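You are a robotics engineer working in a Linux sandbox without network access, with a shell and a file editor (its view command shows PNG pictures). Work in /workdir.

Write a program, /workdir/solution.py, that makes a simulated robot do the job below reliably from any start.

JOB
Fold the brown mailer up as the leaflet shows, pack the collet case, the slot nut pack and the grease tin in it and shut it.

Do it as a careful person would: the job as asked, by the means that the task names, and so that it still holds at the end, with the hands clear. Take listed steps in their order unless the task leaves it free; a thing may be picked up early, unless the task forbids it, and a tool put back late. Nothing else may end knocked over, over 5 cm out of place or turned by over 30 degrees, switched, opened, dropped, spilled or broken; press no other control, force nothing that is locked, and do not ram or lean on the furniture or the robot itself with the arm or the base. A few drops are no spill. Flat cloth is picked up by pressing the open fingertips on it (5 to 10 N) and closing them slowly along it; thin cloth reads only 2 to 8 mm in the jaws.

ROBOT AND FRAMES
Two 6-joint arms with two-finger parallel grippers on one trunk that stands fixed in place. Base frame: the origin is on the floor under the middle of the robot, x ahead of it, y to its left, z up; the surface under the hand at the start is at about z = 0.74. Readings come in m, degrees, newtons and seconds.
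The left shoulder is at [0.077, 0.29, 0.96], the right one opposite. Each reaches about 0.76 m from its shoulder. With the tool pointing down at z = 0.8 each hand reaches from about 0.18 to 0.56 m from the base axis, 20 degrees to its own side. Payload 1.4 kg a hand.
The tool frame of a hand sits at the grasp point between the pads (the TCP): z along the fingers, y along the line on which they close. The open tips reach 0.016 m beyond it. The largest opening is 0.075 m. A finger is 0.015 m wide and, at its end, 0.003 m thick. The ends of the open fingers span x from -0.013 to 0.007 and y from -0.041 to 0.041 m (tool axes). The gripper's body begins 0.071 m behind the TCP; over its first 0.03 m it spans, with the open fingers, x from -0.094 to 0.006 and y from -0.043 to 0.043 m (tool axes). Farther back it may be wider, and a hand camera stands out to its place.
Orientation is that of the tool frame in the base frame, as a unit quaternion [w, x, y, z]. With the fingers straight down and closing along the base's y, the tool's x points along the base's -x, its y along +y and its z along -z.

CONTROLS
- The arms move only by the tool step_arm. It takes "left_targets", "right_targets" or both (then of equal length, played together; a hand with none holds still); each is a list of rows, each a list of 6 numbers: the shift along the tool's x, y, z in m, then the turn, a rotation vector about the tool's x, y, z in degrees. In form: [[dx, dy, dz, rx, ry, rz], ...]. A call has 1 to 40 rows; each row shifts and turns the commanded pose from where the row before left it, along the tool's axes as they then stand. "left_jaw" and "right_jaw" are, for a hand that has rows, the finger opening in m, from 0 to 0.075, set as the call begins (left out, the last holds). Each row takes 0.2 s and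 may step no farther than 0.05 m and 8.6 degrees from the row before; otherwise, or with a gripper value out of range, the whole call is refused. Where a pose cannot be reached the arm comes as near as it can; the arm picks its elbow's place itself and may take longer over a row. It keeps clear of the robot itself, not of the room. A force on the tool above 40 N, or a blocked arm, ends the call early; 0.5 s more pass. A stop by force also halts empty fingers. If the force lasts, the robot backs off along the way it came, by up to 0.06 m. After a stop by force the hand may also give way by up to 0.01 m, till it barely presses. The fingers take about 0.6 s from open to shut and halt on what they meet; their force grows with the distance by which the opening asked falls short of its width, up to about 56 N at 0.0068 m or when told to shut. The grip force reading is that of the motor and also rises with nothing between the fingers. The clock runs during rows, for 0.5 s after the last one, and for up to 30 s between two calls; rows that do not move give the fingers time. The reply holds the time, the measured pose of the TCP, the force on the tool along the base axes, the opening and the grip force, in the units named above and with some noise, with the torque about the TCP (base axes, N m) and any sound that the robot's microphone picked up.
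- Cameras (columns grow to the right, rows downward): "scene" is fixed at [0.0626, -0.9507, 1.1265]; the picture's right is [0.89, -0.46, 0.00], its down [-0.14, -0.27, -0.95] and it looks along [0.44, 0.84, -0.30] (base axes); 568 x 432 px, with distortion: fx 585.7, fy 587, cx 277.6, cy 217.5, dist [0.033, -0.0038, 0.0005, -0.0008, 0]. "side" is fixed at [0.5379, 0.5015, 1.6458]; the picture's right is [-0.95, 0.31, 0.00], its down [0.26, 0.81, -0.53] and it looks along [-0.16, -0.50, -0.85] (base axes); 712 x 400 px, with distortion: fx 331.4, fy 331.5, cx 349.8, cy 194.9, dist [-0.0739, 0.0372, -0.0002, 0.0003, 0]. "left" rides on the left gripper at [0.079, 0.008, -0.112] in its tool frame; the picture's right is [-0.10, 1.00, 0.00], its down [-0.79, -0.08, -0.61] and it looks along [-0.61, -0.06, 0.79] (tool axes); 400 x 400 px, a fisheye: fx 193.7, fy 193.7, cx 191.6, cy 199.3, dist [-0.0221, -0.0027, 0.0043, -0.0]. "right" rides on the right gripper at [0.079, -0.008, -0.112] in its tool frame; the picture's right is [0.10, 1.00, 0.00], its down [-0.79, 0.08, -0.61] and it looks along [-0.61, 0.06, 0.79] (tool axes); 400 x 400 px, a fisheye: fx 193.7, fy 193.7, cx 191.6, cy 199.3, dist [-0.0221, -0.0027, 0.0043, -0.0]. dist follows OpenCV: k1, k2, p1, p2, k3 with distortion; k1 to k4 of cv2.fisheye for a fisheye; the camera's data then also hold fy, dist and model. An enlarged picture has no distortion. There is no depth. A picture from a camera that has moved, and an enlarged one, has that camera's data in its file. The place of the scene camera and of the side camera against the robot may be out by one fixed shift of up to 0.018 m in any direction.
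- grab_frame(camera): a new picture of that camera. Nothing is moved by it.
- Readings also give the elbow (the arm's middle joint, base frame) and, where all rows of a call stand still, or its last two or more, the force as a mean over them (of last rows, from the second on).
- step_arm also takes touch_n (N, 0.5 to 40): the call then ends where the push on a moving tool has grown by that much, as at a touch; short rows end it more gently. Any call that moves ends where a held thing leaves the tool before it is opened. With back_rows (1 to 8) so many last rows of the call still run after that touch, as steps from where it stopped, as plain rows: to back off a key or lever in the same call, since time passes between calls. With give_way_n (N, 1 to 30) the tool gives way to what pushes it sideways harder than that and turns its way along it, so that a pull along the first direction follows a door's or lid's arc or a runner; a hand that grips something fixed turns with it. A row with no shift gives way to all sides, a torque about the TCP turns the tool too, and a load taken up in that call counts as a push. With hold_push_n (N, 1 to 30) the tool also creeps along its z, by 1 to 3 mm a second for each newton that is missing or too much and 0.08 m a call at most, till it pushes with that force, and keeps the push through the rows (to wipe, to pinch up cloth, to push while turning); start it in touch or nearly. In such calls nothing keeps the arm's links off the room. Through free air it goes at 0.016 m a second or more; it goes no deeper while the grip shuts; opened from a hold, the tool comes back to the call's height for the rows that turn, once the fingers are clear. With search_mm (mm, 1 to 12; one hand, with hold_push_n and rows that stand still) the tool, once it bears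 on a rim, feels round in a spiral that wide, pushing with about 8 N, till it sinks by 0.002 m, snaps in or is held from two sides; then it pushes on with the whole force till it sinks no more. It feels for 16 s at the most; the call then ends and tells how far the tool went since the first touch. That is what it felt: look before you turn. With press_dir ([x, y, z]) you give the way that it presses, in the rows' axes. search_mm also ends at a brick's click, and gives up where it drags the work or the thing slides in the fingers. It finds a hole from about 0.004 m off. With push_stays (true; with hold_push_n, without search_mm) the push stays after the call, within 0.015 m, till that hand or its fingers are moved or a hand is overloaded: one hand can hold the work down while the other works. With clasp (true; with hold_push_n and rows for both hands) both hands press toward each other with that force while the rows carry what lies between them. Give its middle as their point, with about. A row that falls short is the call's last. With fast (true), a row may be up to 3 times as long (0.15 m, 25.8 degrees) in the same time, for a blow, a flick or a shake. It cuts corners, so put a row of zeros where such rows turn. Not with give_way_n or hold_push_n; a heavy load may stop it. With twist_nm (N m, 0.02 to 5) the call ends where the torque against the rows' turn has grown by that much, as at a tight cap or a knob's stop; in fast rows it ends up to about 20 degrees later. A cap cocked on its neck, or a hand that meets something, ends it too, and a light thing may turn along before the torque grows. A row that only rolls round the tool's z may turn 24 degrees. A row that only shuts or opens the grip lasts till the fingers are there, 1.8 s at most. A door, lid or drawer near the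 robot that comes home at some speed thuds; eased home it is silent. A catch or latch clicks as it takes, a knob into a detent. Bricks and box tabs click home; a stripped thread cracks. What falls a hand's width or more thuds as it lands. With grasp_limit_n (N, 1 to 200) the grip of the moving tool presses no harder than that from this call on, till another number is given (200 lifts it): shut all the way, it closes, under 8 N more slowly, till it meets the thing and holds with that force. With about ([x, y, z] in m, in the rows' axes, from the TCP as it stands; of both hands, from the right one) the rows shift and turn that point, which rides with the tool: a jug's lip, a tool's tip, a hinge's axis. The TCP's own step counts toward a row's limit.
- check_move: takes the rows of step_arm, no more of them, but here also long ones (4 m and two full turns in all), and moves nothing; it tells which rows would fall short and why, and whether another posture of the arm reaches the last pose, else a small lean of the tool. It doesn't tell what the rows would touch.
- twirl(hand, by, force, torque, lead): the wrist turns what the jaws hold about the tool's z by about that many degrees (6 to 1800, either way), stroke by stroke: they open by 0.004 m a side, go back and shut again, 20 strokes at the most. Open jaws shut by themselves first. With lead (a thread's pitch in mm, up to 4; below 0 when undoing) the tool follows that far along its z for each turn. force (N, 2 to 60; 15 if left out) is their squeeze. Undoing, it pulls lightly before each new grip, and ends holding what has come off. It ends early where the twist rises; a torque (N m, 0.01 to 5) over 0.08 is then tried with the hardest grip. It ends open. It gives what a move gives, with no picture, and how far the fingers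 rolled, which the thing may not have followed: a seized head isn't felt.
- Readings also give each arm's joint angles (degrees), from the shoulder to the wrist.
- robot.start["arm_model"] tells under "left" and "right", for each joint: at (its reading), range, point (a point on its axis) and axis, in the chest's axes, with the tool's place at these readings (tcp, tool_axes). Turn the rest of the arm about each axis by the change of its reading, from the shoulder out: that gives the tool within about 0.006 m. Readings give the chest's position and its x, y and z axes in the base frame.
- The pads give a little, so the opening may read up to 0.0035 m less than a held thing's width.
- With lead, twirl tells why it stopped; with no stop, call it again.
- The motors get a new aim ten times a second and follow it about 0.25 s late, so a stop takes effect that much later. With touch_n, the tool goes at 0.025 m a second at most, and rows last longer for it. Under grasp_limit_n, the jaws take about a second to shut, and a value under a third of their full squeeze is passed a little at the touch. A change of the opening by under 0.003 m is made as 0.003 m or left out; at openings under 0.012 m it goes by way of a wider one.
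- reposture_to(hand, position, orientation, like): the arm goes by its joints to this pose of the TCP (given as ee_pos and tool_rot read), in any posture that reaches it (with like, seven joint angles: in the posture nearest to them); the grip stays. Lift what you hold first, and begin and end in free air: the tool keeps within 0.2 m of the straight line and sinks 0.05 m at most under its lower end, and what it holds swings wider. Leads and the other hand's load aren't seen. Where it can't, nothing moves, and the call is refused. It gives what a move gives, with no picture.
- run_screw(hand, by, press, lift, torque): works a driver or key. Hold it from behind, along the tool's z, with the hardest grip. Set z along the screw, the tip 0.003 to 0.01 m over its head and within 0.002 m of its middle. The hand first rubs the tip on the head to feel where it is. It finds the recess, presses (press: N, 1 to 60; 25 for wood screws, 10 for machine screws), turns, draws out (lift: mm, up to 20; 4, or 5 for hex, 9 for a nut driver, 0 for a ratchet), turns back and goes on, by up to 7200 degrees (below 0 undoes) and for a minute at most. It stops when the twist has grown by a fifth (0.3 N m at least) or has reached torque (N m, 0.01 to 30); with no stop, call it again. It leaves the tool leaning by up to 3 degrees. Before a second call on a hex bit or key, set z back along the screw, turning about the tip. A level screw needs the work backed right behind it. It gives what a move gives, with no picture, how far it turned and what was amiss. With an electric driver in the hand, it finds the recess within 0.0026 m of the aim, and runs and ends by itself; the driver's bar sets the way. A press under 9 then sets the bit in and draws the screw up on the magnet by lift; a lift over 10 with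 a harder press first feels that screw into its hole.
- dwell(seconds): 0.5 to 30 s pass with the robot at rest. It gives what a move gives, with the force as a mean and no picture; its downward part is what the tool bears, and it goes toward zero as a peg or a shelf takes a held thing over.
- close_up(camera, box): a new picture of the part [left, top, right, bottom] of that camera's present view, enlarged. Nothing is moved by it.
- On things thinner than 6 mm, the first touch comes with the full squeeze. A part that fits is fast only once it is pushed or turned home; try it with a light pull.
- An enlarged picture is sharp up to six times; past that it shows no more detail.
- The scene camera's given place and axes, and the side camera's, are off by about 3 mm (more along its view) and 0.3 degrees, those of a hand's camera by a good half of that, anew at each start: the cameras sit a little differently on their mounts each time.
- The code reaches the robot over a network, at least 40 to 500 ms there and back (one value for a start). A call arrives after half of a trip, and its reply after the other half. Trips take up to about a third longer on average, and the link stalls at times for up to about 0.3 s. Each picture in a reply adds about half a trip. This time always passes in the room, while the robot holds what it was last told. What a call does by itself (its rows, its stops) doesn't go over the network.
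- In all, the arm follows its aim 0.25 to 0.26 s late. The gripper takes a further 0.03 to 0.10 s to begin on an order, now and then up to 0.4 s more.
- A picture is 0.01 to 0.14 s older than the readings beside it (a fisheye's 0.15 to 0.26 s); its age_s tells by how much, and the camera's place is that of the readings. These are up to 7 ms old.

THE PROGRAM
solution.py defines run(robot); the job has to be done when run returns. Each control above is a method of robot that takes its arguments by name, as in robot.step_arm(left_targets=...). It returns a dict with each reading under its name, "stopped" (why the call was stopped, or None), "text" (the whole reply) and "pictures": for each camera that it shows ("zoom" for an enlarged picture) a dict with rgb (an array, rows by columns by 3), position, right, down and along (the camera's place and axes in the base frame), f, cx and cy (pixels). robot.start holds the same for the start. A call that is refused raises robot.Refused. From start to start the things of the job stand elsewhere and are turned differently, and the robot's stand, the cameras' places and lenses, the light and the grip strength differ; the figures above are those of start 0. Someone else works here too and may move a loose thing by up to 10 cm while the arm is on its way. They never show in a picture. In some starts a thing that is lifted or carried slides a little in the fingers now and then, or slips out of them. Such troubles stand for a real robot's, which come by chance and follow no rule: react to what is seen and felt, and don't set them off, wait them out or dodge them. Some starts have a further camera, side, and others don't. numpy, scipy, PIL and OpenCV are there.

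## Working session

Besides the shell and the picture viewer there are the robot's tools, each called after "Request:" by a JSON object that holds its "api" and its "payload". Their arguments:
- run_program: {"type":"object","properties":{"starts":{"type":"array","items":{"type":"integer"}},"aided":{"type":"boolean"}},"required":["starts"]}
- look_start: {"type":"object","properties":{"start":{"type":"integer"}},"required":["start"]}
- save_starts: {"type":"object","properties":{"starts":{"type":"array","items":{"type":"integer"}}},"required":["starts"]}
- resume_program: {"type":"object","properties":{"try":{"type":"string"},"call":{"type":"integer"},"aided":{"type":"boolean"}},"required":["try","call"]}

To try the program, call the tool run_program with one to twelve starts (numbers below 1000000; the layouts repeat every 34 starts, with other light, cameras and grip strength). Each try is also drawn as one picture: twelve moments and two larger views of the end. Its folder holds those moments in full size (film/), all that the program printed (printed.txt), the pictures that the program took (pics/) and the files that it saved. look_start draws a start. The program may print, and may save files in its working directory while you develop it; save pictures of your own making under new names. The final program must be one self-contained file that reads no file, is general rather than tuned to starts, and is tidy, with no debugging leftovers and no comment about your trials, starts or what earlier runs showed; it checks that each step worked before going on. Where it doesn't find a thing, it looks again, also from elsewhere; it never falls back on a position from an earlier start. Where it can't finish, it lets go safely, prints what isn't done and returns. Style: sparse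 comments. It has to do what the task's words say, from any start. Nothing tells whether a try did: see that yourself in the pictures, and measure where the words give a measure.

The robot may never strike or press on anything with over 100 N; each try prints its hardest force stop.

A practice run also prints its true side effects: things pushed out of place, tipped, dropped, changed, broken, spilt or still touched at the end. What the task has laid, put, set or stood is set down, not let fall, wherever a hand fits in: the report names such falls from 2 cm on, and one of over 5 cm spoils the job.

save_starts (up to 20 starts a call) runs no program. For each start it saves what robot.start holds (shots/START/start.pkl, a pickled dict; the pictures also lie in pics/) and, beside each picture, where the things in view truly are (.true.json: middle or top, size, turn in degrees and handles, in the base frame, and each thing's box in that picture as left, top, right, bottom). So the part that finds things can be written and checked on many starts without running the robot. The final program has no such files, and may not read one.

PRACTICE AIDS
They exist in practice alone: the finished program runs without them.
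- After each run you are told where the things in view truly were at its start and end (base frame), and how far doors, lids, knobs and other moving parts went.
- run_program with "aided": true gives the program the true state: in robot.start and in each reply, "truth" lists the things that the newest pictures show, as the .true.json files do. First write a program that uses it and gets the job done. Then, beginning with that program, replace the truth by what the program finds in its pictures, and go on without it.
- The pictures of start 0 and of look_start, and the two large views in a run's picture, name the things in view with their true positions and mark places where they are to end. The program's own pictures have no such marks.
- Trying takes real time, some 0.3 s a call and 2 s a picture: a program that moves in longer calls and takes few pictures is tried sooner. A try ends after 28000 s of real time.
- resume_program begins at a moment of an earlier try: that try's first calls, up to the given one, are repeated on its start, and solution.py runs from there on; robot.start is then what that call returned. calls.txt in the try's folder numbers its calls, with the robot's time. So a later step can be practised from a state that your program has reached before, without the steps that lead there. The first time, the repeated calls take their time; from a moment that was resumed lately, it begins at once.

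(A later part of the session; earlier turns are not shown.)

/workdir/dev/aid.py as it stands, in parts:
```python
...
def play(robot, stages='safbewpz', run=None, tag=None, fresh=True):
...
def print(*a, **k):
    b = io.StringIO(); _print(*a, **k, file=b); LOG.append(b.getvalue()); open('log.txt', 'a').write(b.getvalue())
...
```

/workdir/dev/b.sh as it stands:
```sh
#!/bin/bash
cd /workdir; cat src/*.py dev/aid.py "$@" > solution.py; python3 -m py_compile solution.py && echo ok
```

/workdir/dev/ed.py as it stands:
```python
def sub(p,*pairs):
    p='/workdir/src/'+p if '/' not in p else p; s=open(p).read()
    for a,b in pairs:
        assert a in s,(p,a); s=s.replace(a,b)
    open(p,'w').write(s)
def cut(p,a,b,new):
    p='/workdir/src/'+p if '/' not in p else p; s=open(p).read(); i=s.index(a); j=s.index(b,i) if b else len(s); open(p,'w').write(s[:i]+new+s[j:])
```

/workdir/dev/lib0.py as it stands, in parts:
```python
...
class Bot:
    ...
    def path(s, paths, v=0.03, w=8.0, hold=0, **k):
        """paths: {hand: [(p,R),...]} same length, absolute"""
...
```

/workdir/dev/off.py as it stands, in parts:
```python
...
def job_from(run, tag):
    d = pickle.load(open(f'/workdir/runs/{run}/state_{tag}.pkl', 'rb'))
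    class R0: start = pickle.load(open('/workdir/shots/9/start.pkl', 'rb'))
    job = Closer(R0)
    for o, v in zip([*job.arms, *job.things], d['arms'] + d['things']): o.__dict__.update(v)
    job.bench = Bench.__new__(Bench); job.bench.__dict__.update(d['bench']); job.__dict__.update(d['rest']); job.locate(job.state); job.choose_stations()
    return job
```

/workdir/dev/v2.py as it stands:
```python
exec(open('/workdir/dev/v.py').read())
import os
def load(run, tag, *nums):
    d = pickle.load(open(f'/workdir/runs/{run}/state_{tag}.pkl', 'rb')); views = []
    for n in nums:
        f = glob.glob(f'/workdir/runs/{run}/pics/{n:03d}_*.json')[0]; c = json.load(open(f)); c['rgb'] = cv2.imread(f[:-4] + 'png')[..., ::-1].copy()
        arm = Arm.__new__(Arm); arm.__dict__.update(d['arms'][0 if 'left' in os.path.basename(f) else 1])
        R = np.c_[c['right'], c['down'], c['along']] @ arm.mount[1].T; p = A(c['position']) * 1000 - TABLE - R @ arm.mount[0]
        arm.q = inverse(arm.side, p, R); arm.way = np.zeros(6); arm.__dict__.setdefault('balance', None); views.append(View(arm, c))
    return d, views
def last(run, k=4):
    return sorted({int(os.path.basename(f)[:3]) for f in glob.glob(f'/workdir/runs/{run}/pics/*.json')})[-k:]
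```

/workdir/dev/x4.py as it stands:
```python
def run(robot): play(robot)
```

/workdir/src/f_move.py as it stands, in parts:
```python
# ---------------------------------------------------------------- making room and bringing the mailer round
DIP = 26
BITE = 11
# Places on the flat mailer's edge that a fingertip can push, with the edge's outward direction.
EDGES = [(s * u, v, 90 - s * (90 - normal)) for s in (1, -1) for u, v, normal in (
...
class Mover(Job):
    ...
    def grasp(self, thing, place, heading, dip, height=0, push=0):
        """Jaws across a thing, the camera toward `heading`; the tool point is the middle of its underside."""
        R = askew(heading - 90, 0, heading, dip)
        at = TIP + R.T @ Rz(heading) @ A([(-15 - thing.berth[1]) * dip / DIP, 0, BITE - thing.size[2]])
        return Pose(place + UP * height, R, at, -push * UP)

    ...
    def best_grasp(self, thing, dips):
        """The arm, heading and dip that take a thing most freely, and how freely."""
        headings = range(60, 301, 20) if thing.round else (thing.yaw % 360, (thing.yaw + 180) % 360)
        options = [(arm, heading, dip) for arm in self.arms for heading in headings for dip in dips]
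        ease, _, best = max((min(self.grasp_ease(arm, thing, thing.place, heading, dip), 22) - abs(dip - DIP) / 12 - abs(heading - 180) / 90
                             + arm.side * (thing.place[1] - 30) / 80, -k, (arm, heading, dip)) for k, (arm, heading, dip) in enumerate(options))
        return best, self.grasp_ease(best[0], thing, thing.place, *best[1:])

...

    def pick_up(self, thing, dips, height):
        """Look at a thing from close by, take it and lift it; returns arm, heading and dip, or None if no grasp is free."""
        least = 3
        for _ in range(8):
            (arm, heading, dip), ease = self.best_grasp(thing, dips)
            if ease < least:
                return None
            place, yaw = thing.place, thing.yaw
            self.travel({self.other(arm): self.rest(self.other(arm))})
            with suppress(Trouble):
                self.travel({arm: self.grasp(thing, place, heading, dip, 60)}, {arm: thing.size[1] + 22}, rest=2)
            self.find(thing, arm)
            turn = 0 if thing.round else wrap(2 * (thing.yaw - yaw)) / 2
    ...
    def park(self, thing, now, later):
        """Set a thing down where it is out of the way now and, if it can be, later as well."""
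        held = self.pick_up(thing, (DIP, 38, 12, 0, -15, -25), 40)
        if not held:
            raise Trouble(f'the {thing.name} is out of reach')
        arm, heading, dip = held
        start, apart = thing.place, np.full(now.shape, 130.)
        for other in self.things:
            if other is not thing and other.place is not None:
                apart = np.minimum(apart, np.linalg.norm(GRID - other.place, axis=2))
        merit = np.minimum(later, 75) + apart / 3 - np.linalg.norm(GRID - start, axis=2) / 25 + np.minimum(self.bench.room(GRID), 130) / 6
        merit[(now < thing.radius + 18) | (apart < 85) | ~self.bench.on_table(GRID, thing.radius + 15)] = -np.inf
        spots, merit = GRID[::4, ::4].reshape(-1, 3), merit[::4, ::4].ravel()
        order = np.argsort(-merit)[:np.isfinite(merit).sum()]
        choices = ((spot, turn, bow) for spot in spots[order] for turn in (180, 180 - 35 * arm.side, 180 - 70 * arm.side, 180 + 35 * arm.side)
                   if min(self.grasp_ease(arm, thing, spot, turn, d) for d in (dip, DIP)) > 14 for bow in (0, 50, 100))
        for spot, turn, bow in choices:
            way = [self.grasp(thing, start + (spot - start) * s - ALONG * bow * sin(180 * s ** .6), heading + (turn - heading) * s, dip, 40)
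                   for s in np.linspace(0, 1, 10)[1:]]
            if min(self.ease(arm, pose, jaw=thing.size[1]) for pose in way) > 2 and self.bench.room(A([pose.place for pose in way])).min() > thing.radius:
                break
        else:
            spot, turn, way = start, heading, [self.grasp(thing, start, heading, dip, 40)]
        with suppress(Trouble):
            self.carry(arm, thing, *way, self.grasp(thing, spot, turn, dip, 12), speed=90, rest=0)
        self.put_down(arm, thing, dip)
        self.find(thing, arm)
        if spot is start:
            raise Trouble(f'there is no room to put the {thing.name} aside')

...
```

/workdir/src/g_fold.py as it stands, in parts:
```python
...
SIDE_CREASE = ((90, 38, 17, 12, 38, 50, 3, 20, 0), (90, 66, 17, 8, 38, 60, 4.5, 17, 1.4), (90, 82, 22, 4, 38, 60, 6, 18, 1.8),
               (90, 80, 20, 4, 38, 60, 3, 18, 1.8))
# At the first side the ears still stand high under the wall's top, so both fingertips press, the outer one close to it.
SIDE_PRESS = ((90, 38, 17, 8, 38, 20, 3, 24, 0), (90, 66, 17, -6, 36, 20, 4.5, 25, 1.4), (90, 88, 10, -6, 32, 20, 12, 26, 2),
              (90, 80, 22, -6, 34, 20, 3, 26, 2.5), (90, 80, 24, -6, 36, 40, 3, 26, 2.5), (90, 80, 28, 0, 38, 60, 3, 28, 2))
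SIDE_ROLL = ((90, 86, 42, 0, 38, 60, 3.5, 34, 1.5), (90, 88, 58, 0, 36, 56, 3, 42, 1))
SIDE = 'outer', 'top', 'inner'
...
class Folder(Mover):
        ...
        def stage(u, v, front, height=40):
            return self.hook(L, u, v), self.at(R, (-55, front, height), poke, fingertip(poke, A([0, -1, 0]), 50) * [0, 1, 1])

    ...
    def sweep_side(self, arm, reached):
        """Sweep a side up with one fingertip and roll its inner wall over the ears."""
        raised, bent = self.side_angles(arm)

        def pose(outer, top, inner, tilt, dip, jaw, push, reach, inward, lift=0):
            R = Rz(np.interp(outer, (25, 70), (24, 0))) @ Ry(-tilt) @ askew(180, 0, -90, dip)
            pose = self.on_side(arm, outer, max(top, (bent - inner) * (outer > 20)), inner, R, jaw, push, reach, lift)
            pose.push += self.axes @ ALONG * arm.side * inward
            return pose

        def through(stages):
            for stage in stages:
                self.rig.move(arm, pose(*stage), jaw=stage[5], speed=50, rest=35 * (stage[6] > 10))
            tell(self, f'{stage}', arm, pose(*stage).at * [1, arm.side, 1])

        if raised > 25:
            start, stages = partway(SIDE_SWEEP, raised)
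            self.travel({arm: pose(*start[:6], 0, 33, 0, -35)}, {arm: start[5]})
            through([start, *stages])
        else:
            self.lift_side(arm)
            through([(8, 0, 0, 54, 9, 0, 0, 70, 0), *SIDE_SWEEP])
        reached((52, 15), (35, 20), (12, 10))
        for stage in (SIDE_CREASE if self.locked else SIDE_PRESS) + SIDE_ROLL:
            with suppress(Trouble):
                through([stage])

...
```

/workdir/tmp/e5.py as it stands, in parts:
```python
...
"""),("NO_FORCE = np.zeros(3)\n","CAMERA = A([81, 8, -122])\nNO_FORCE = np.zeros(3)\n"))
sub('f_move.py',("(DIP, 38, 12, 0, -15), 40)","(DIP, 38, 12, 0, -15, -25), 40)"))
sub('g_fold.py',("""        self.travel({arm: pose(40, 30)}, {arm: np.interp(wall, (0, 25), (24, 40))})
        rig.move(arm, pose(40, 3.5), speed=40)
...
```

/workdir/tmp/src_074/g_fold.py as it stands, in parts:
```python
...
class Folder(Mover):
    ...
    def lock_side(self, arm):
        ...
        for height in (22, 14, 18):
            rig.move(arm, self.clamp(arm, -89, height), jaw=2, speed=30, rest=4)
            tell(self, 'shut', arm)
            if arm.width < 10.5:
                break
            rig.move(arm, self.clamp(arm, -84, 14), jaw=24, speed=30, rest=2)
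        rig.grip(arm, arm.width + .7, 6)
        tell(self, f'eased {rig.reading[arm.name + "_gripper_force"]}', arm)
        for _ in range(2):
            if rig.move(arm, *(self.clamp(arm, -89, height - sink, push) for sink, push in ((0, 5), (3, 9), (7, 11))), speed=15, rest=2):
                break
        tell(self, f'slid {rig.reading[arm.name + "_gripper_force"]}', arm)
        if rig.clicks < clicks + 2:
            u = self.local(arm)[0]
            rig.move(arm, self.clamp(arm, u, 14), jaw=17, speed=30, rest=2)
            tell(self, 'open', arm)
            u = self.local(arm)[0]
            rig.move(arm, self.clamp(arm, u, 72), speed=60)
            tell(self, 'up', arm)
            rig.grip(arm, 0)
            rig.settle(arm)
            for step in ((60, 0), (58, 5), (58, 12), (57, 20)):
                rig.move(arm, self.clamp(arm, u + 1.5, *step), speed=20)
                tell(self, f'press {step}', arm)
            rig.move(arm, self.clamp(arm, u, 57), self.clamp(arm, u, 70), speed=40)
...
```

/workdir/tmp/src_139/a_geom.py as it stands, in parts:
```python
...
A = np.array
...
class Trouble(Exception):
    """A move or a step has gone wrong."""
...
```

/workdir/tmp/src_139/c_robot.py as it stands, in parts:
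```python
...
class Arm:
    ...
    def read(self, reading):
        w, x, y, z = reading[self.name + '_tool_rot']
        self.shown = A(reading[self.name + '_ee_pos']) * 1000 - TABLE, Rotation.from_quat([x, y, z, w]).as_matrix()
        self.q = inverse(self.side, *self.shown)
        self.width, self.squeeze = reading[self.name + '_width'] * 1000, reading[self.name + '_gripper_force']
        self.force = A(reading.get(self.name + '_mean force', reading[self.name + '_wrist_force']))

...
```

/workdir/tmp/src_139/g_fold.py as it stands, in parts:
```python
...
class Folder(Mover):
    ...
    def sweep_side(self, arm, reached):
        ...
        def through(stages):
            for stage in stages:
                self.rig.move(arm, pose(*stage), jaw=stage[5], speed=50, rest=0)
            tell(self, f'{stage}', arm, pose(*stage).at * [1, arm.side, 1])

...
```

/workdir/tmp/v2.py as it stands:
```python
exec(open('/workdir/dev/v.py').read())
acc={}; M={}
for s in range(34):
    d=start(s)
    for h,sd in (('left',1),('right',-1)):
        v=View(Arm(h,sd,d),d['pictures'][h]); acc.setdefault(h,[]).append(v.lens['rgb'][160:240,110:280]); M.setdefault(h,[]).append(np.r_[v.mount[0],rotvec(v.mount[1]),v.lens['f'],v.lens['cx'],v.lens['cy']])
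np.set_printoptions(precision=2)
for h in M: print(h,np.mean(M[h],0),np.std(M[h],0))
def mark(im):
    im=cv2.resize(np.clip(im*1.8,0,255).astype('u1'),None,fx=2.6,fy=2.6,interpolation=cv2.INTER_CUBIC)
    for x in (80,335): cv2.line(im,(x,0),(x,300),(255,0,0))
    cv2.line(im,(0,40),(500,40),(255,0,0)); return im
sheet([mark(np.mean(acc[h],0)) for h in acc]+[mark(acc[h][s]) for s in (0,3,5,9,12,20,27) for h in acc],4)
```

```bash
cd /workdir && python3 - <<'E'
import sys; sys.path.insert(0,'dev')
from ed import *
cut('g_fold.py', "# At the first side the ears still stand high", "SIDE_ROLL = ", "")
sub('g_fold.py', ("""               (90, 80, 20, 4, 38, 60, 3, 18, 1.8))
SIDE_ROLL = ((90, 86, 42, 0, 38, 60, 3.5, 34, 1.5), (90, 88, 58, 0, 36, 56, 3, 42, 1))
""", """               (90, 80, 20, 4, 38, 60, 3, 18, 1.8), (90, 86, 42, 0, 38, 60, 3.5, 34, 1.5), (90, 88, 58, 0, 36, 56, 3, 42, 1))
"""), ("for stage in (SIDE_CREASE if self.locked else SIDE_PRESS) + SIDE_ROLL:", "for stage in SIDE_CREASE:"),
("speed=50, rest=35 * (stage[6] > 10))", "speed=50, rest=0)"))
E
sed -n 10,18p src/g_fold.py; diff <(grep -n -A8 "def through(stages)" tmp/src_139/g_fold.py | cut -d- -f2-) <(grep -n -A8 "def through(stages)" src/g_fold.py| cut -d- -f2-); grep -A16 "def through(stages)" tmp/src_139/g_fold.py
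awk '/== saved w/{f=1} f' runs/139_start229/log.txt | cut -c1-200 | head -40
```

```text
# Outer wall, wall top, inner wall, tilt and dip of the hand, jaw, push, reach along the inner wall, inward pull.
SIDE_SWEEP = ((8, 0, 0, 54, 9, 0, 0, 33, 0), (25, 5, 5, 54, 12, 0, .5, 33, 0), (45, 10, 6, 48, 22, 0, 1, 33, 0),
              (70, 16, 8, 33, 32, 12, 1, 33, 0), (90, 20, 10, 20, 36, 22, 1.5, 31, 0))
SIDE_CREASE = ((90, 38, 17, 12, 38, 50, 3, 20, 0), (90, 66, 17, 8, 38, 60, 4.5, 17, 1.4), (90, 82, 22, 4, 38, 60, 6, 18, 1.8),
               (90, 80, 20, 4, 38, 60, 3, 18, 1.8), (90, 86, 42, 0, 38, 60, 3.5, 34, 1.5), (90, 88, 58, 0, 36, 56, 3, 42, 1))
SIDE = 'outer', 'top', 'inner'
SPRUNG = 52, 44, 70
ACROSS = aim(Rz(15) @ Ry(22) @ ALONG, A([0, -1, 0]))

1c1
< 310:        def through(stages):
---
> 320:        def through(stages):
7c7
<             start, stages = partway(SIDE_SWEEP[:-1], raised)
---
>             start, stages = partway(SIDE_SWEEP, raised)
9c9
<             through([start, *stages, SIDE_SWEEP[-1]])
---
>             through([start, *stages])
        def through(stages):
            for stage in stages:
                self.rig.move(arm, pose(*stage), jaw=stage[5], speed=50, rest=0)
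            tell(self, f'{stage}', arm, pose(*stage).at * [1, arm.side, 1])

        if raised > 25:
            start, stages = partway(SIDE_SWEEP[:-1], raised)
            self.travel({arm: pose(*start[:6], 0, 33, 0, -35)}, {arm: start[5]})
            through([start, *stages, SIDE_SWEEP[-1]])
        else:
            self.lift_side(arm)
            through([(8, 0, 0, 54, 9, 0, 0, 70, 0), *SIDE_SWEEP])
        reached((52, 15), (35, 20), (12, 10))
        for stages in (SIDE_CREASE, SIDE_ROLL):
            with suppress(Trouble):
                through(stages)

== saved w at call 348 t=769
[348] collet case shown 77 | 395,31 y-90.3 t0 front=89 topR=77
[352] collet [ 220. -345.] err [-2.  3.] 1
[355] collet [ 221. -344.] err [-1.  4.] 0
[367] collet [ 256. -349.] err [-1.  3.] 0
[370] seen [393.1  34.5 -90.1] err [-1.9  3.5  0.2] lid=1/4 topR=77/80
[370] collet case shown 71 | 395,31 y-90.3 t0 
[374] collet [ 256.5 -348.5] err [-0.5  3.5] 0
picking up the collet case: the collet case is not in the hand
[383] collet [ 189.5 -347.5] err [-2.5  3.5] -1
packing the collet case: the collet case is out of reach
[392] seen [392.9  35.  -90. ] err [-2.1  4.   0.3] lid=1/4 topR=77/80
[392] collet case shown 64 | 395,31 y-90.3 t0 
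packing the collet case: the collet case is out of reach
[399] seen [392.7  34.5 -90. ] err [-2.3  3.5  0.3] lid=1/4 wingL=4/7
[399] collet case shown 62 | 395,31 y-90.3 t0 
packing the collet case: the collet case is out of reach
[406] seen [392.8  34.6 -89.9] err [-2.2  3.6  0.4] lid=1/4
[406] collet case shown 61 | 395,31 y-90.3 t0 
packing the collet case: the collet case is out of reach
[413] seen [392.8  35.4 -90. ] err [-2.2  4.4  0.3] lid=1/4 wingL=4/7
[413] collet case shown 66 | 395,31 y-90.3 t0 
packing the collet case: the collet case is out of reach
[420] seen [393.3  34.3 -90.2] err [-1.7  3.3  0.1] wingL=4/7
[420] collet case shown 61 | 395,31 y-90.3 t0 
packing the collet case: the collet case is out of reach
[427] seen [392.8  34.8 -90. ] err [-2.2  3.8  0.3] lid=1/4 topL=79/76
FAILED Trouble('the collet case is not in the mailer') [('pack', 1764)]
[427]  | 395,31 y-90.3 t0 
```

```bash
cd /workdir && sed -n '/^class Bench/,$p' src/d_vision.py; cat dev/off.py; cat src/b_model.py | head -30; sed -n '/^def hull/,/^$/p' src/a_geom.py
```

```text
class Bench:
    """The table's edges, the wall behind it, and the leaflet that leans back on its stand."""
    SHEET = A([(150 * up, y, 260 * up) for up in np.linspace(0, 1, 30) for y in np.linspace(-420, 0, 42)])
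    FACING = A([-.866, 0, .5])

    def __init__(self, views):
        mat = plan_view(views, [view.mat for view in views]) > .3 + .1 * len(views)
        x, y, _ = GRID[cv2.morphologyEx(mat.astype('u1'), cv2.MORPH_OPEN, np.ones((5, 5))) > 0].T
        if len(x) < 2000:
            raise Trouble('the table is not in sight')
        self.near, self.wall = np.percentile(x, (.3, 99.7))
        self.right, self.left = np.percentile(y, (.1, 99.8))
        paper = [view.colours['white'] + .4 * view.card - view.green for view in views]

        def score(place):
            sheet, normal, total = self.SHEET @ Rz(place[2]).T + (*place[:2], 0), Rz(place[2]) @ self.FACING, 0
            for view, image in zip(views, paper):
                rays = sheet - view.eye
                total += view.sample(image, view.pixels(sheet)) @ (abs(rays @ normal) / (np.linalg.norm(rays, axis=1) + 30) ** 3)
            return total

        first = max(((self.wall - depth, y, 0) for depth in (280, 220) for y in range(-450, 100, 60)), key=score)
        place = climb(score, first, (24, 24, 8))[0]
        self.corner, self.axes = A([*place[:2], 0]), Rz(place[2])

    def off_leaflet(self, points):
        points = (points - self.corner) @ self.axes
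        outside = A([points @ self.FACING, abs(points[..., 1] + 210) - 210, points[..., 2] - 265])
        return np.linalg.norm(np.maximum(outside, 0), axis=0) + np.minimum(outside.max(0), 0)

    def room(self, points):
        """Distance of each point from the leaflet, the wall, and the door frame past the table's left end."""
        depth, short = self.wall - points[..., 0], self.left + 45 - points[..., 1]
        door = np.hypot(np.maximum(depth - 120, 0), np.maximum(short, 0))
        return np.minimum.reduce([self.off_leaflet(points), depth, door])

    def on_table(self, points, margin=0):
        x, y = points[..., 0], points[..., 1]
        return (x > self.near + margin) & (x < self.wall - margin) & (y < self.left - margin) & (y > self.right + margin)


class Thing:
    """One of the things to pack: its looks, where it lies, and its berth in the mailer."""

    def __init__(self, name, colour, size, berth, tilt):
        self.name, self.colour, self.size, self.berth, self.tilt = name, colour, A(size, float), berth, tilt
        self.round = size[0] == size[1]
        self.radius = size[0] / 2 if self.round else np.hypot(*size[:2]) / 2
        self.place, self.yaw = None, 0.
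        outline = [(cos(a), sin(a)) for a in range(0, 360, 20)] if self.round else [(1, 1), (-1, 1), (-1, -1), (1, -1)]
        self.corners = A([(x / 2, y / 2, z) for z in (1, .66 * self.round) for x, y in outline]) * self.size

    def points(self):
        top = self.corners[:len(self.corners) // 2]
        return np.linspace(top, np.roll(top, 1, 0), 1 if self.round else 6).reshape(-1, 3) * (1, 1, .7) @ Rz(self.yaw).T + self.place

    def outline(self, view, x, y, yaw, scale=1.):
        return cv2.convexHull(view.pixels(self.corners * (scale, scale, 1) @ Rz(yaw).T + (x, y, 0)).astype('f4'))[:, 0]

    def search(self, views, allowed):
        """Roughly where its colour shows as a patch of its own size, if anywhere."""
        def share(image, width):
            return cv2.blur(image, (width // CELL, width // CELL))

        def seen(images):
            return plan_view(views, images, self.size[2])

        bright = seen([view.green | view.card | np.any(list(view.colours.values()), 0) for view in views]) + .3
        own, blue = (seen([view.colours[colour] for view in views]) / bright for colour in (self.colour, 'blue'))
        score = share(own, 45) - share(own, 105) - (self.colour != 'blue') * 3 * share(blue, 55)
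        score[~allowed] = 0
        return GRID.reshape(-1, 3)[score.argmax()] if score.max() > .07 else None

    def refine(self, views, allowed, near):
        """Fit its outline near a place; False if it is not there."""
        if near is None:
            return False
        images = [np.any(list(view.colours.values()), 0) + 1. * view.colours[self.colour] - 2 * (view.mat | view.card) for view in views]

        def score(x):
            return sum(view.overlap(image, [self.outline(view, *x)]) for view, image in zip(views, images))

        turns = (0,) if self.round else (0, 45, 90, 135)
        x, best = max((climb(score, (*near[:2], self.yaw + turn), (8, 8, 0 if self.round else 16), 5) for turn in turns), key=lambda fit: fit[1])
        own, around = (sum(v.overlap(v.colours[self.colour], [self.outline(v, *x, scale)]) for v in views) for scale in (1, 1.7))
        other = sum(v.overlap(v.mat | v.card, [self.outline(v, *x)]) for v in views)
        if own < 20 or own < 1.5 * other or around > 1.7 * own or not allowed[tuple(cells(A([*x[:2], 0])))]:
            return False
        self.place, self.yaw = A([*x[:2], 0]), x[2]
        return True
exec(open('/workdir/dev/v2.py').read())
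def tell(*a, **k): pass
class FakeRig(Rig):
    def __init__(s): pass
def job_from(run, tag):
    d = pickle.load(open(f'/workdir/runs/{run}/state_{tag}.pkl', 'rb'))
    class R0: start = pickle.load(open('/workdir/shots/9/start.pkl', 'rb'))
    job = Closer(R0)
    for o, v in zip([*job.arms, *job.things], d['arms'] + d['things']): o.__dict__.update(v)
    job.bench = Bench.__new__(Bench); job.bench.__dict__.update(d['bench']); job.__dict__.update(d['rest']); job.locate(job.state); job.choose_stations()
    return job


# ---------------------------------------------------------------- the mailer
# Its frame: u along the length, v toward the lid, z up. L is the end with u < 0.
def _mirror(outline):
    return [(-u, v) for u, v in outline[::-1]]


def _both(outline):
    return outline + _mirror(outline)


def _panels():
    ear = [(90, 57), (136.5, 57), (140, 60.5), (140, 88.5), (115.5, 102.6), (90, 105)]
    wing = [(82, 108.5), (95, 111), (104, 118), (114, 131), (125.8, 154), (125.8, 189), (82, 204.5)]
    panels = {
        'base': (None, (0, 0), (0, 1), _both([(93.2, -54), (93.2, 54)])),
        'front': ('base', (0, -54), (0, -1), _both([(90, -106.6), (90, -54)])),
        'back': ('base', (0, 54), (0, 1), _both([(90, 54), (90, 107.1)])),
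        'lid': ('back', (0, 107.1), (0, 1), _both([(82, 107.1), (82, 211.7)])),
        'tuck': ('lid', (0, 211.7), (0, 1), _both([(77.3, 211.7), (77.3, 240), (74, 248), (68, 254.5), (56, 257.3)]))}
    for end, s in (('L', -1), ('R', 1)):
        for name, parent, crease, outline in (
                ('front ear', 'front', 90, [(u, -v) for u, v in ear[::-1]]),
                ('back ear', 'back', 90, ear),
                ('wing', 'lid', 82, wing),
                ('outer', 'base', 93.2, [(93.2, -55.3), (146.3, -55.3), (146.3, 55.3), (93.2, 55.3)]),
                ('top', 'outer' + end, 146.3, [(146.3, -52), (153.1, -51.6), (153.1, 51.6), (146.3, 52)]),
                ('inner', 'top' + end, 153.1, [(153.1, -51.6), (204.2, -48.3), (204.2, 48.3), (153.1, 51.6)])):
            panels[name + end] = parent, (crease * s, 0), (s, 0), outline if s > 0 else _mirror(outline)
def hull(side, q, jaw):
    """Centres and radii of spheres that cover the fingers, the gripper, its camera and the wrist."""
    p, R, points, axes = forward(side, q)
    half = A([(0, jaw / 2, 10, 8), (-18, jaw / 2 + 4, -8, 10), (-45, jaw / 2 + 5, -26, 12), (-82, 34, -62, 22), (-10, 32, -70, 18)])
    hand = np.vstack([half, half * (1, -1, 1, 1), (81, 8 * side, -122, 26), (-44, 0, -125, 36)])
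    wrist = points[4], points[4] + side * axes[4] * 80, points[3], (2 * points[3] + points[2]) / 3
    return np.vstack([p + hand[:, :3] @ R.T, wrist]), np.r_[hand[:, 3], 42, 52, 48, 36]
```

```bash
cd /workdir && cat > tmp/reach.py <<'E'
exec(open('/workdir/dev/off.py').read())
job = job_from('139_start229', 'w'); print(job.bench.near, job.bench.corner)
job.raised = job.raised[:0]
job.bench.corner = A([900., -900, 0]); job.bench.wall = 900
t = job.things[0]
for o in job.things[1:]: o.place = None
for dips in [(DIP, 38, 12, 0, -15, -25), (DIP, 38, 12, 0, -15, -25, -35, -45)]:
  for cross in (0, 1):
    print(dips, 'cross', cross, ': share of 6 yaws reachable')
    for y in (-480, -420, -350, -290, -220, -150, -80, 0, 80, 220, 350):
        row = []
        for x in (165, 180, 195, 210, 225, 240, 260):
            n = 0
            for yaw in range(0, 180, 30):
                t.place = A([x, y, 0.]); e = []
                for k in range(cross + 1):
                    t.yaw = yaw + 90 * k; t.size = A([64, 42, 20.]) if k == 0 else A([42, 53, 20.])
                    e.append(job.best_grasp(t, dips)[1])
                n += max(e) >= 3
            row.append(n)
        print(y, row)
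E
time python3 tmp/reach.py
```

```text
155.0 [ 417. -258.    0.]
(26, 38, 12, 0, -15, -25) cross 0 : share of 6 yaws reachable
-480 [np.int64(0), np.int64(2), np.int64(5), np.int64(5), np.int64(5), np.int64(6), np.int64(6)]
-420 [np.int64(0), np.int64(2), np.int64(5), np.int64(5), np.int64(5), np.int64(6), np.int64(6)]
-350 [np.int64(0), np.int64(2), np.int64(5), np.int64(5), np.int64(5), np.int64(6), np.int64(6)]
-290 [np.int64(0), np.int64(2), np.int64(5), np.int64(5), np.int64(5), np.int64(6), np.int64(6)]
-220 [np.int64(0), np.int64(2), np.int64(5), np.int64(5), np.int64(5), np.int64(6), np.int64(6)]
-150 [np.int64(0), np.int64(2), np.int64(5), np.int64(5), np.int64(5), np.int64(6), np.int64(6)]
-80 [np.int64(0), np.int64(2), np.int64(5), np.int64(5), np.int64(5), np.int64(6), np.int64(6)]
0 [np.int64(0), np.int64(4), np.int64(5), np.int64(5), np.int64(5), np.int64(6), np.int64(6)]
80 [np.int64(0), np.int64(2), np.int64(5), np.int64(5), np.int64(5), np.int64(6), np.int64(6)]
220 [np.int64(0), np.int64(2), np.int64(5), np.int64(5), np.int64(5), np.int64(6), np.int64(6)]
350 [np.int64(0), np.int64(2), np.int64(5), np.int64(5), np.int64(5), np.int64(6), np.int64(6)]
(26, 38, 12, 0, -15, -25) cross 1 : share of 6 yaws reachable
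-480 [np.int64(0), np.int64(4), np.int64(6), np.int64(6), np.int64(6), np.int64(6), np.int64(6)]
-420 [np.int64(0), np.int64(4), np.int64(6), np.int64(6), np.int64(6), np.int64(6), np.int64(6)]
-350 [np.int64(0), np.int64(4), np.int64(6), np.int64(6), np.int64(6), np.int64(6), np.int64(6)]
-290 [np.int64(0), np.int64(4), np.int64(6), np.int64(6), np.int64(6), np.int64(6), np.int64(6)]
-220 [np.int64(0), np.int64(4), np.int64(6), np.int64(6), np.int64(6), np.int64(6), np.int64(6)]
-150 [np.int64(0), np.int64(4), np.int64(6), np.int64(6), np.int64(6), np.int64(6), np.int64(6)]
-80 [np.int64(0), np.int64(4), np.int64(6), np.int64(6), np.int64(6), np.int64(6), np.int64(6)]
0 [np.int64(0), np.int64(4), np.int64(6), np.int64(6), np.int64(6), np.int64(6), np.int64(6)]
80 [np.int64(0), np.int64(4), np.int64(6), np.int64(6), np.int64(6), np.int64(6), np.int64(6)]
220 [np.int64(0), np.int64(4), np.int64(6), np.int64(6), np.int64(6), np.int64(6), np.int64(6)]
350 [np.int64(0), np.int64(4), np.int64(6), np.int64(6), np.int64(6), np.int64(6), np.int64(6)]
(26, 38, 12, 0, -15, -25, -35, -45) cross 0 : share of 6 yaws reachable
-480 [np.int64(5), np.int64(5), np.int64(5), np.int64(5), np.int64(5), np.int64(6), np.int64(6)]
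-420 [np.int64(5), np.int64(5), np.int64(5), np.int64(5), np.int64(5), np.int64(6), np.int64(6)]
-350 [np.int64(5), np.int64(5), np.int64(5), np.int64(5), np.int64(5), np.int64(6), np.int64(6)]
-290 [np.int64(5), np.int64(5), np.int64(5), np.int64(5), np.int64(5), np.int64(6), np.int64(6)]
-220 [np.int64(4), np.int64(5), np.int64(5), np.int64(5), np.int64(5), np.int64(6), np.int64(6)]
-150 [np.int64(5), np.int64(5), np.int64(5), np.int64(5), np.int64(5), np.int64(6), np.int64(6)]
-80 [np.int64(4), np.int64(5), np.int64(5), np.int64(5), np.int64(5), np.int64(6), np.int64(6)]
0 [np.int64(5), np.int64(5), np.int64(5), np.int64(5), np.int64(5), np.int64(6), np.int64(6)]
80 [np.int64(5), np.int64(5), np.int64(5), np.int64(5), np.int64(5), np.int64(6), np.int64(6)]
220 [np.int64(5), np.int64(5), np.int64(5), np.int64(5), np.int64(5), np.int64(6), np.int64(6)]
350 [np.int64(5), np.int64(5), np.int64(5), np.int64(5), np.int64(5), np.int64(6), np.int64(6)]
(26, 38, 12, 0, -15, -25, -35, -45) cross 1 : share of 6 yaws reachable
-480 [np.int64(6), np.int64(6), np.int64(6), np.int64(6), np.int64(6), np.int64(6), np.int64(6)]
-420 [np.int64(6), np.int64(6), np.int64(6), np.int64(6), np.int64(6), np.int64(6), np.int64(6)]
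-350 [np.int64(6), np.int64(6), np.int64(6), np.int64(6), np.int64(6), np.int64(6), np.int64(6)]
-290 [np.int64(6), np.int64(6), np.int64(6), np.int64(6), np.int64(6), np.int64(6), np.int64(6)]
-220 [np.int64(6), np.int64(6), np.int64(6), np.int64(6), np.int64(6), np.int64(6), np.int64(6)]
-150 [np.int64(6), np.int64(6), np.int64(6), np.int64(6), np.int64(6), np.int64(6), np.int64(6)]
-80 [np.int64(6), np.int64(6), np.int64(6), np.int64(6), np.int64(6), np.int64(6), np.int64(6)]
0 [np.int64(6), np.int64(6), np.int64(6), np.int64(6), np.int64(6), np.int64(6), np.int64(6)]
80 [np.int64(6), np.int64(6), np.int64(6), np.int64(6), np.int64(6), np.int64(6), np.int64(6)]
220 [np.int64(6), np.int64(6), np.int64(6), np.int64(6), np.int64(6), np.int64(6), np.int64(6)]
350 [np.int64(6), np.int64(6), np.int64(6), np.int64(6), np.int64(6), np.int64(6), np.int64(6)]
real	0m13.263s
user	0m13.391s
sys	0m0.056s
```

```bash
cd /workdir && python3 - <<'E'
import sys; sys.path.insert(0,'dev')
from ed import *
sub('f_move.py', ("(-15 - thing.berth[1]) * dip / DIP, 0", "(-15 - thing.berth[1]) * max(dip / DIP, -.5), 0"),
("""        held = self.pick_up(thing, (DIP, 38, 12, 0, -15, -25), 40)
        if not held:
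            raise Trouble(f'the {thing.name} is out of reach')
        arm, heading, dip = held
""", """        for _ in range(2):
            held = self.pick_up(thing, (DIP, 38, 12, 0, -15, -25, -33), 40)
            if held:
                break
            thing.swap_sides()
        else:
            raise Trouble(f'the {thing.name} is out of reach')
        arm, heading, dip = held
"""))
E
sed -i 's/for dips in \[.*\]:/for dips in [(DIP, 38, 12, 0, -15, -25, -33)]:/; s/row.append(n)/row.append(int(n))/' tmp/reach.py; cat dev/v2.py | head -5; python3 tmp/reach.py
```

```text
exec(open('/workdir/dev/v.py').read())
import os
def load(run, tag, *nums):
    d = pickle.load(open(f'/workdir/runs/{run}/state_{tag}.pkl', 'rb')); views = []
    for n in nums:
155.0 [ 417. -258.    0.]
(26, 38, 12, 0, -15, -25, -33) cross 0 : share of 6 yaws reachable
-480 [1, 5, 5, 5, 5, 6, 6]
-420 [1, 5, 5, 5, 5, 6, 6]
-350 [1, 5, 5, 5, 5, 6, 6]
-290 [1, 5, 5, 5, 5, 6, 6]
-220 [1, 5, 5, 5, 5, 6, 6]
-150 [1, 5, 5, 5, 5, 6, 6]
-80 [1, 5, 5, 5, 5, 6, 6]
0 [2, 4, 5, 5, 5, 6, 6]
80 [1, 5, 5, 5, 5, 6, 6]
220 [1, 5, 5, 5, 5, 6, 6]
350 [0, 5, 5, 5, 5, 6, 6]
(26, 38, 12, 0, -15, -25, -33) cross 1 : share of 6 yaws reachable
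-480 [2, 6, 6, 6, 6, 6, 6]
-420 [2, 6, 6, 6, 6, 6, 6]
-350 [2, 6, 6, 6, 6, 6, 6]
-290 [2, 6, 6, 6, 6, 6, 6]
-220 [2, 6, 6, 6, 6, 6, 6]
-150 [2, 6, 6, 6, 6, 6, 6]
-80 [2, 6, 6, 6, 6, 6, 6]
0 [4, 6, 6, 6, 6, 6, 6]
80 [2, 6, 6, 6, 6, 6, 6]
220 [2, 6, 6, 6, 6, 6, 6]
350 [0, 6, 6, 6, 6, 6, 6]
```

```bash
cd /workdir && python3 - <<'E'
import sys; sys.path.insert(0,'dev')
from ed import *
sub('f_move.py', ("""        for _ in range(2):
            held = self.pick_up(thing, (DIP, 38, 12, 0, -15, -25, -33), 40)
            if held:
                break
            thing.swap_sides()
        else:
            raise Trouble(f'the {thing.name} is out of reach')
""", """        held = self.pick_up(thing, DIPS, 40) or self.pick_up(thing, DIPS, 40, by_ends=True)
        if not held:
            raise Trouble(f'the {thing.name} is out of reach')
"""), ("DIP = 26\n", "DIP = 26\nDIPS = DIP, 38, 12, 0, -15, -25, -33\n"),
("def pick_up(self, thing, dips, height):", "def pick_up(self, thing, dips, height, by_ends=False):"),
("        least = 3\n", "        least = 3\n        thing.name_sides(by_ends)\n"))
sub('d_vision.py', ("""    def points(self):
        top =""", """    def name_sides(self, by_ends):
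        \"\"\"The jaws close across its second size: make that its width, or its length to take it by its ends.\"\"\"
        if (self.size[1] > self.size[0]) != by_ends:
            self.size, self.corners, self.yaw = self.size[[1, 0, 2]], self.corners[:, [1, 0, 2]], self.yaw + 90

    def points(self):
        top ="""))
E
cat > dev/x1.py <<'E'
def run(robot): play(robot, 'p', '139_start229', 'w')
E
dev/b.sh dev/x1.py
```

```text
ok
```

Request:
{"api": "resume_program", "payload": {"try": "139_start229", "call": 392, "aided": true}}

```text
start 229: the program ran to its end; ended at 1068 s after 135 calls; force stops 0; side effects: none; picture: runs/150_start229/film.png
truly, at the start (base frame, m): brown mailer middle [0.367, -0.035, 0.741], turned -25.0 degrees; collet case middle [0.222, -0.348, 0.75], turned -17.0 degrees; brown mailer inside top [0.369, -0.031, 0.743], turned -25.0 degrees; slot nut pack middle [0.253, -0.206, 0.751], turned -170.0 degrees; grease tin middle [0.238, 0.28, 0.749], turned -63.0 degrees; brown mailer left outer wall middle [0.259, 0.017, 0.741], turned to -0.0 degrees (shut 90.0, open 0.0); brown mailer left wall top middle [0.232, 0.029, 0.741], turned to 0.0 degrees (shut 90.0, open 0.0); brown mailer left back ear middle [0.299, 0.085, 0.741], turned to 0.0 degrees (shut 90.0, open 0.0); brown mailer left inner wall middle [0.206, 0.042, 0.741], turned to 0.0 degrees (shut 90.0, open 0.0); leaflet middle [0.46, -0.486, 0.873], turned -103.0 degrees; brown mailer left front ear middle [0.231, -0.058, 0.741], turned to -0.0 degrees (shut 90.0, open 0.0); brown mailer left lid wing middle [0.345, 0.154, 0.741], turned to 0.0 degrees (shut 90.0, open 0.0); brown mailer back wall middle [0.402, 0.038, 0.741], turned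 to -0.0 degrees (shut 90.0, open 0.0); brown mailer right front ear middle [0.436, -0.155, 0.741], turned to -0.0 degrees (shut 90.0, open 0.0); brown mailer front wall middle [0.333, -0.107, 0.741], turned to 0.0 degrees (shut 90.0, open 0.0); brown mailer lid middle [0.436, 0.109, 0.741], turned to -0.0 degrees (shut 90.0, open 0.0)
truly, at the end (base frame, m): brown mailer middle [0.395, 0.031, 0.741], turned -90.0 degrees; collet case middle [0.389, -0.019, 0.753], turned 179.0 degrees; brown mailer inside top [0.399, 0.031, 0.743], turned -90.0 degrees; slot nut pack middle [0.392, 0.076, 0.754], turned 179.0 degrees; grease tin middle [0.381, 0.034, 0.752], turned 35.0 degrees; brown mailer right lid wing middle [0.449, -0.07, 0.848], turned to 0.9 degrees (shut 90.0, open 0.0); brown mailer left lid wing middle [0.449, 0.132, 0.848], turned to 3.5 degrees (shut 90.0, open 0.0); brown mailer left wall top middle [0.395, 0.122, 0.795], turned to 79.3 degrees (shut 90.0, open 0.0); brown mailer right wall top middle [0.394, -0.059, 0.795], turned to 76.8 degrees (shut 90.0, open 0.0); brown mailer tuck flap middle [0.45, 0.031, 0.922], turned to 0.1 degrees (shut 90.0, open 0.0); brown mailer left outer wall middle [0.395, 0.125, 0.768], turned to 89.6 degrees (shut 90.0, open 0.0); brown mailer left front ear middle [0.364, 0.122, 0.767], turned to 89.5 degrees (shut 90.0, open 0.0); brown mailer right back ear middle [0.425, -0.059, 0.767], turned to 89.5 degrees (shut 90.0, open 0.0); brown mailer left inner wall middle [0.395, 0.118, 0.77], turned to 99.8 degrees (shut 90.0, open 0.0); brown mailer right outer wall middle [0.394, -0.062, 0.768], turned to 89.6 degrees (shut 90.0, open 0.0); brown mailer right inner wall middle [0.394, -0.055, 0.77], turned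 to 102.2 degrees (shut 90.0, open 0.0)
truly, parts that move: brown mailer left outer wall turns from 90 (shut) to 0 (open) degrees: -0 at the start, -0.4 to 90.7 on the way, 89.6 at the end; brown mailer left wall top turns from 90 (shut) to 0 (open) degrees: 0 at the start, -0.4 to 94 on the way, 79.3 at the end; brown mailer left back ear turns from 90 (shut) to 0 (open) degrees: 0 at the start, -3.9 to 132.1 on the way, 89.5 at the end; brown mailer left inner wall turns from 90 (shut) to 0 (open) degrees: 0 at the start, -0.4 to 108.7 on the way, 99.8 at the end; brown mailer left front ear turns from 90 (shut) to 0 (open) degrees: -0 at the start, -5.5 to 146.8 on the way, 89.5 at the end; brown mailer left lid wing turns from 90 (shut) to 0 (open) degrees: 0 at the start, -7.2 to 41.4 on the way, 3.5 at the end; brown mailer back wall turns from 90 (shut) to 0 (open) degrees: -0 at the start, -0 to 89.6 on the way, 89.3 at the end; brown mailer right front ear turns from 90 (shut) to 0 (open) degrees: -0 at the start, -10.3 to 142.7 on the way, 89.5 at the end
[483] grease tin shown 535 | 395,31 y-90.3 t0 
[483] {'coll': ([50, -6, 13], 0), 'slot': ([-45, -3, 14], 0), 'grea': ([-3, -14, 12], 0)} | 395,31 y-90.3 t0 
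== saved p at call 483 t=1067
```

```bash
cd /workdir && cut -c1-200 runs/150_start229/log.txt
```

```text
[355] seen [393.1  34.4 -90.1] err [-1.9  3.4  0.2] lid=1/4 topR=77/80
[355] collet case shown 44 | 395,31 y-90.3 t0 front=89 back=89 feL=90 wingL=4 outerL=90 topL=79 innerL=100 beR=90 outerR=90 topR=77 innerR=102
[359] collet [ 190.5 -347.5] err [-1.5  3.5] 0
[362] collet [ 191.5 -347. ] err [-0.5  4. ] -90
[374] collet [ 258. -369.] err [-1.  3.] -89
[377] seen [393.2  34.4 -90. ] err [-1.8  3.4  0.3] lid=1/4
[377] collet case shown 74 | 395,31 y-90.3 t0 
[381] collet [ 258. -369.] err [-1.  3.] 89
[391] collet [ 312. -330.] err [-1.  3.] -89
[395] seen [393.4  34.6 -90.2] err [-1.6  3.6  0.1] lid=1/4
[395] collet case shown 84 | 395,31 y-90.3 t0 beL=90
[399] collet [ 313.  -328.5] err [0.  4.5] 0
[413] down at [-50  -5   4] F [-1  2 -6] w41.6 | 395,31 y-90.5 t0 feR=90
[419] seen [392.1  33.9 -89.9] err [-2.9  2.9  0.4] back=89/86 lid=0/5 wingL=4/8
[419] collet case shown 299 | 395,31 y-90.3 t0 
[419] {'coll': ([50, -6, 13], 0), 'slot': ([238, -141, 11], 0), 'grea': ([-248, -158, 9], 0)} | 395,31 y-90.3 t0 
[419] slot nut pack shown 134 | 395,31 y-90.3 t0 
[422] slot n [ 252.  -202.5] err [-1.   3.5] 1
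[434] slot n [ 258.5 -266. ] err [-0.5  3. ] -1
[437] seen [393.3  34.7 -90. ] err [-1.7  3.7  0.3] back=89/86 lid=0/5 wingL=4/7
[437] slot nut pack shown 101 | 395,31 y-90.3 t0 
[440] slot n [ 258. -265.] err [-1.  4.] 1
[454] down at [48 -7  3] F [ 1  3 -7] w37.6 | 395,31 y-90.0 t0 
[460] seen [392.5  34.4 -90.2] err [-2.5  3.4  0.1] lid=0/4 wingL=4/7
[460] slot nut pack shown 607 | 395,31 y-90.3 t0 
[460] {'coll': ([50, -6, 13], 0), 'slot': ([-46, -5, 14], 0), 'grea': ([-248, -158, 9], 0)} | 395,31 y-90.3 t0 
[460] grease tin shown 668 | 395,31 y-90.3 t0 
[463] grease [235.  282.5] err [-3.   2.5] 0
[477] down at [ -3 -13  16] F [  1   2 -15] w43.2 | 395,31 y-90.3 t0 
[483] seen [392.6  34.4 -90.1] err [-2.4  3.4  0.2] lid=0/4
[483] grease tin shown 535 | 395,31 y-90.3 t0 
[483] {'coll': ([50, -6, 13], 0), 'slot': ([-45, -3, 14], 0), 'grea': ([-3, -14, 12], 0)} | 395,31 y-90.3 t0 
== saved p at call 483 t=1067
```

```bash
cd /workdir && dev/b.sh dev/x4.py
```

```text
ok
```

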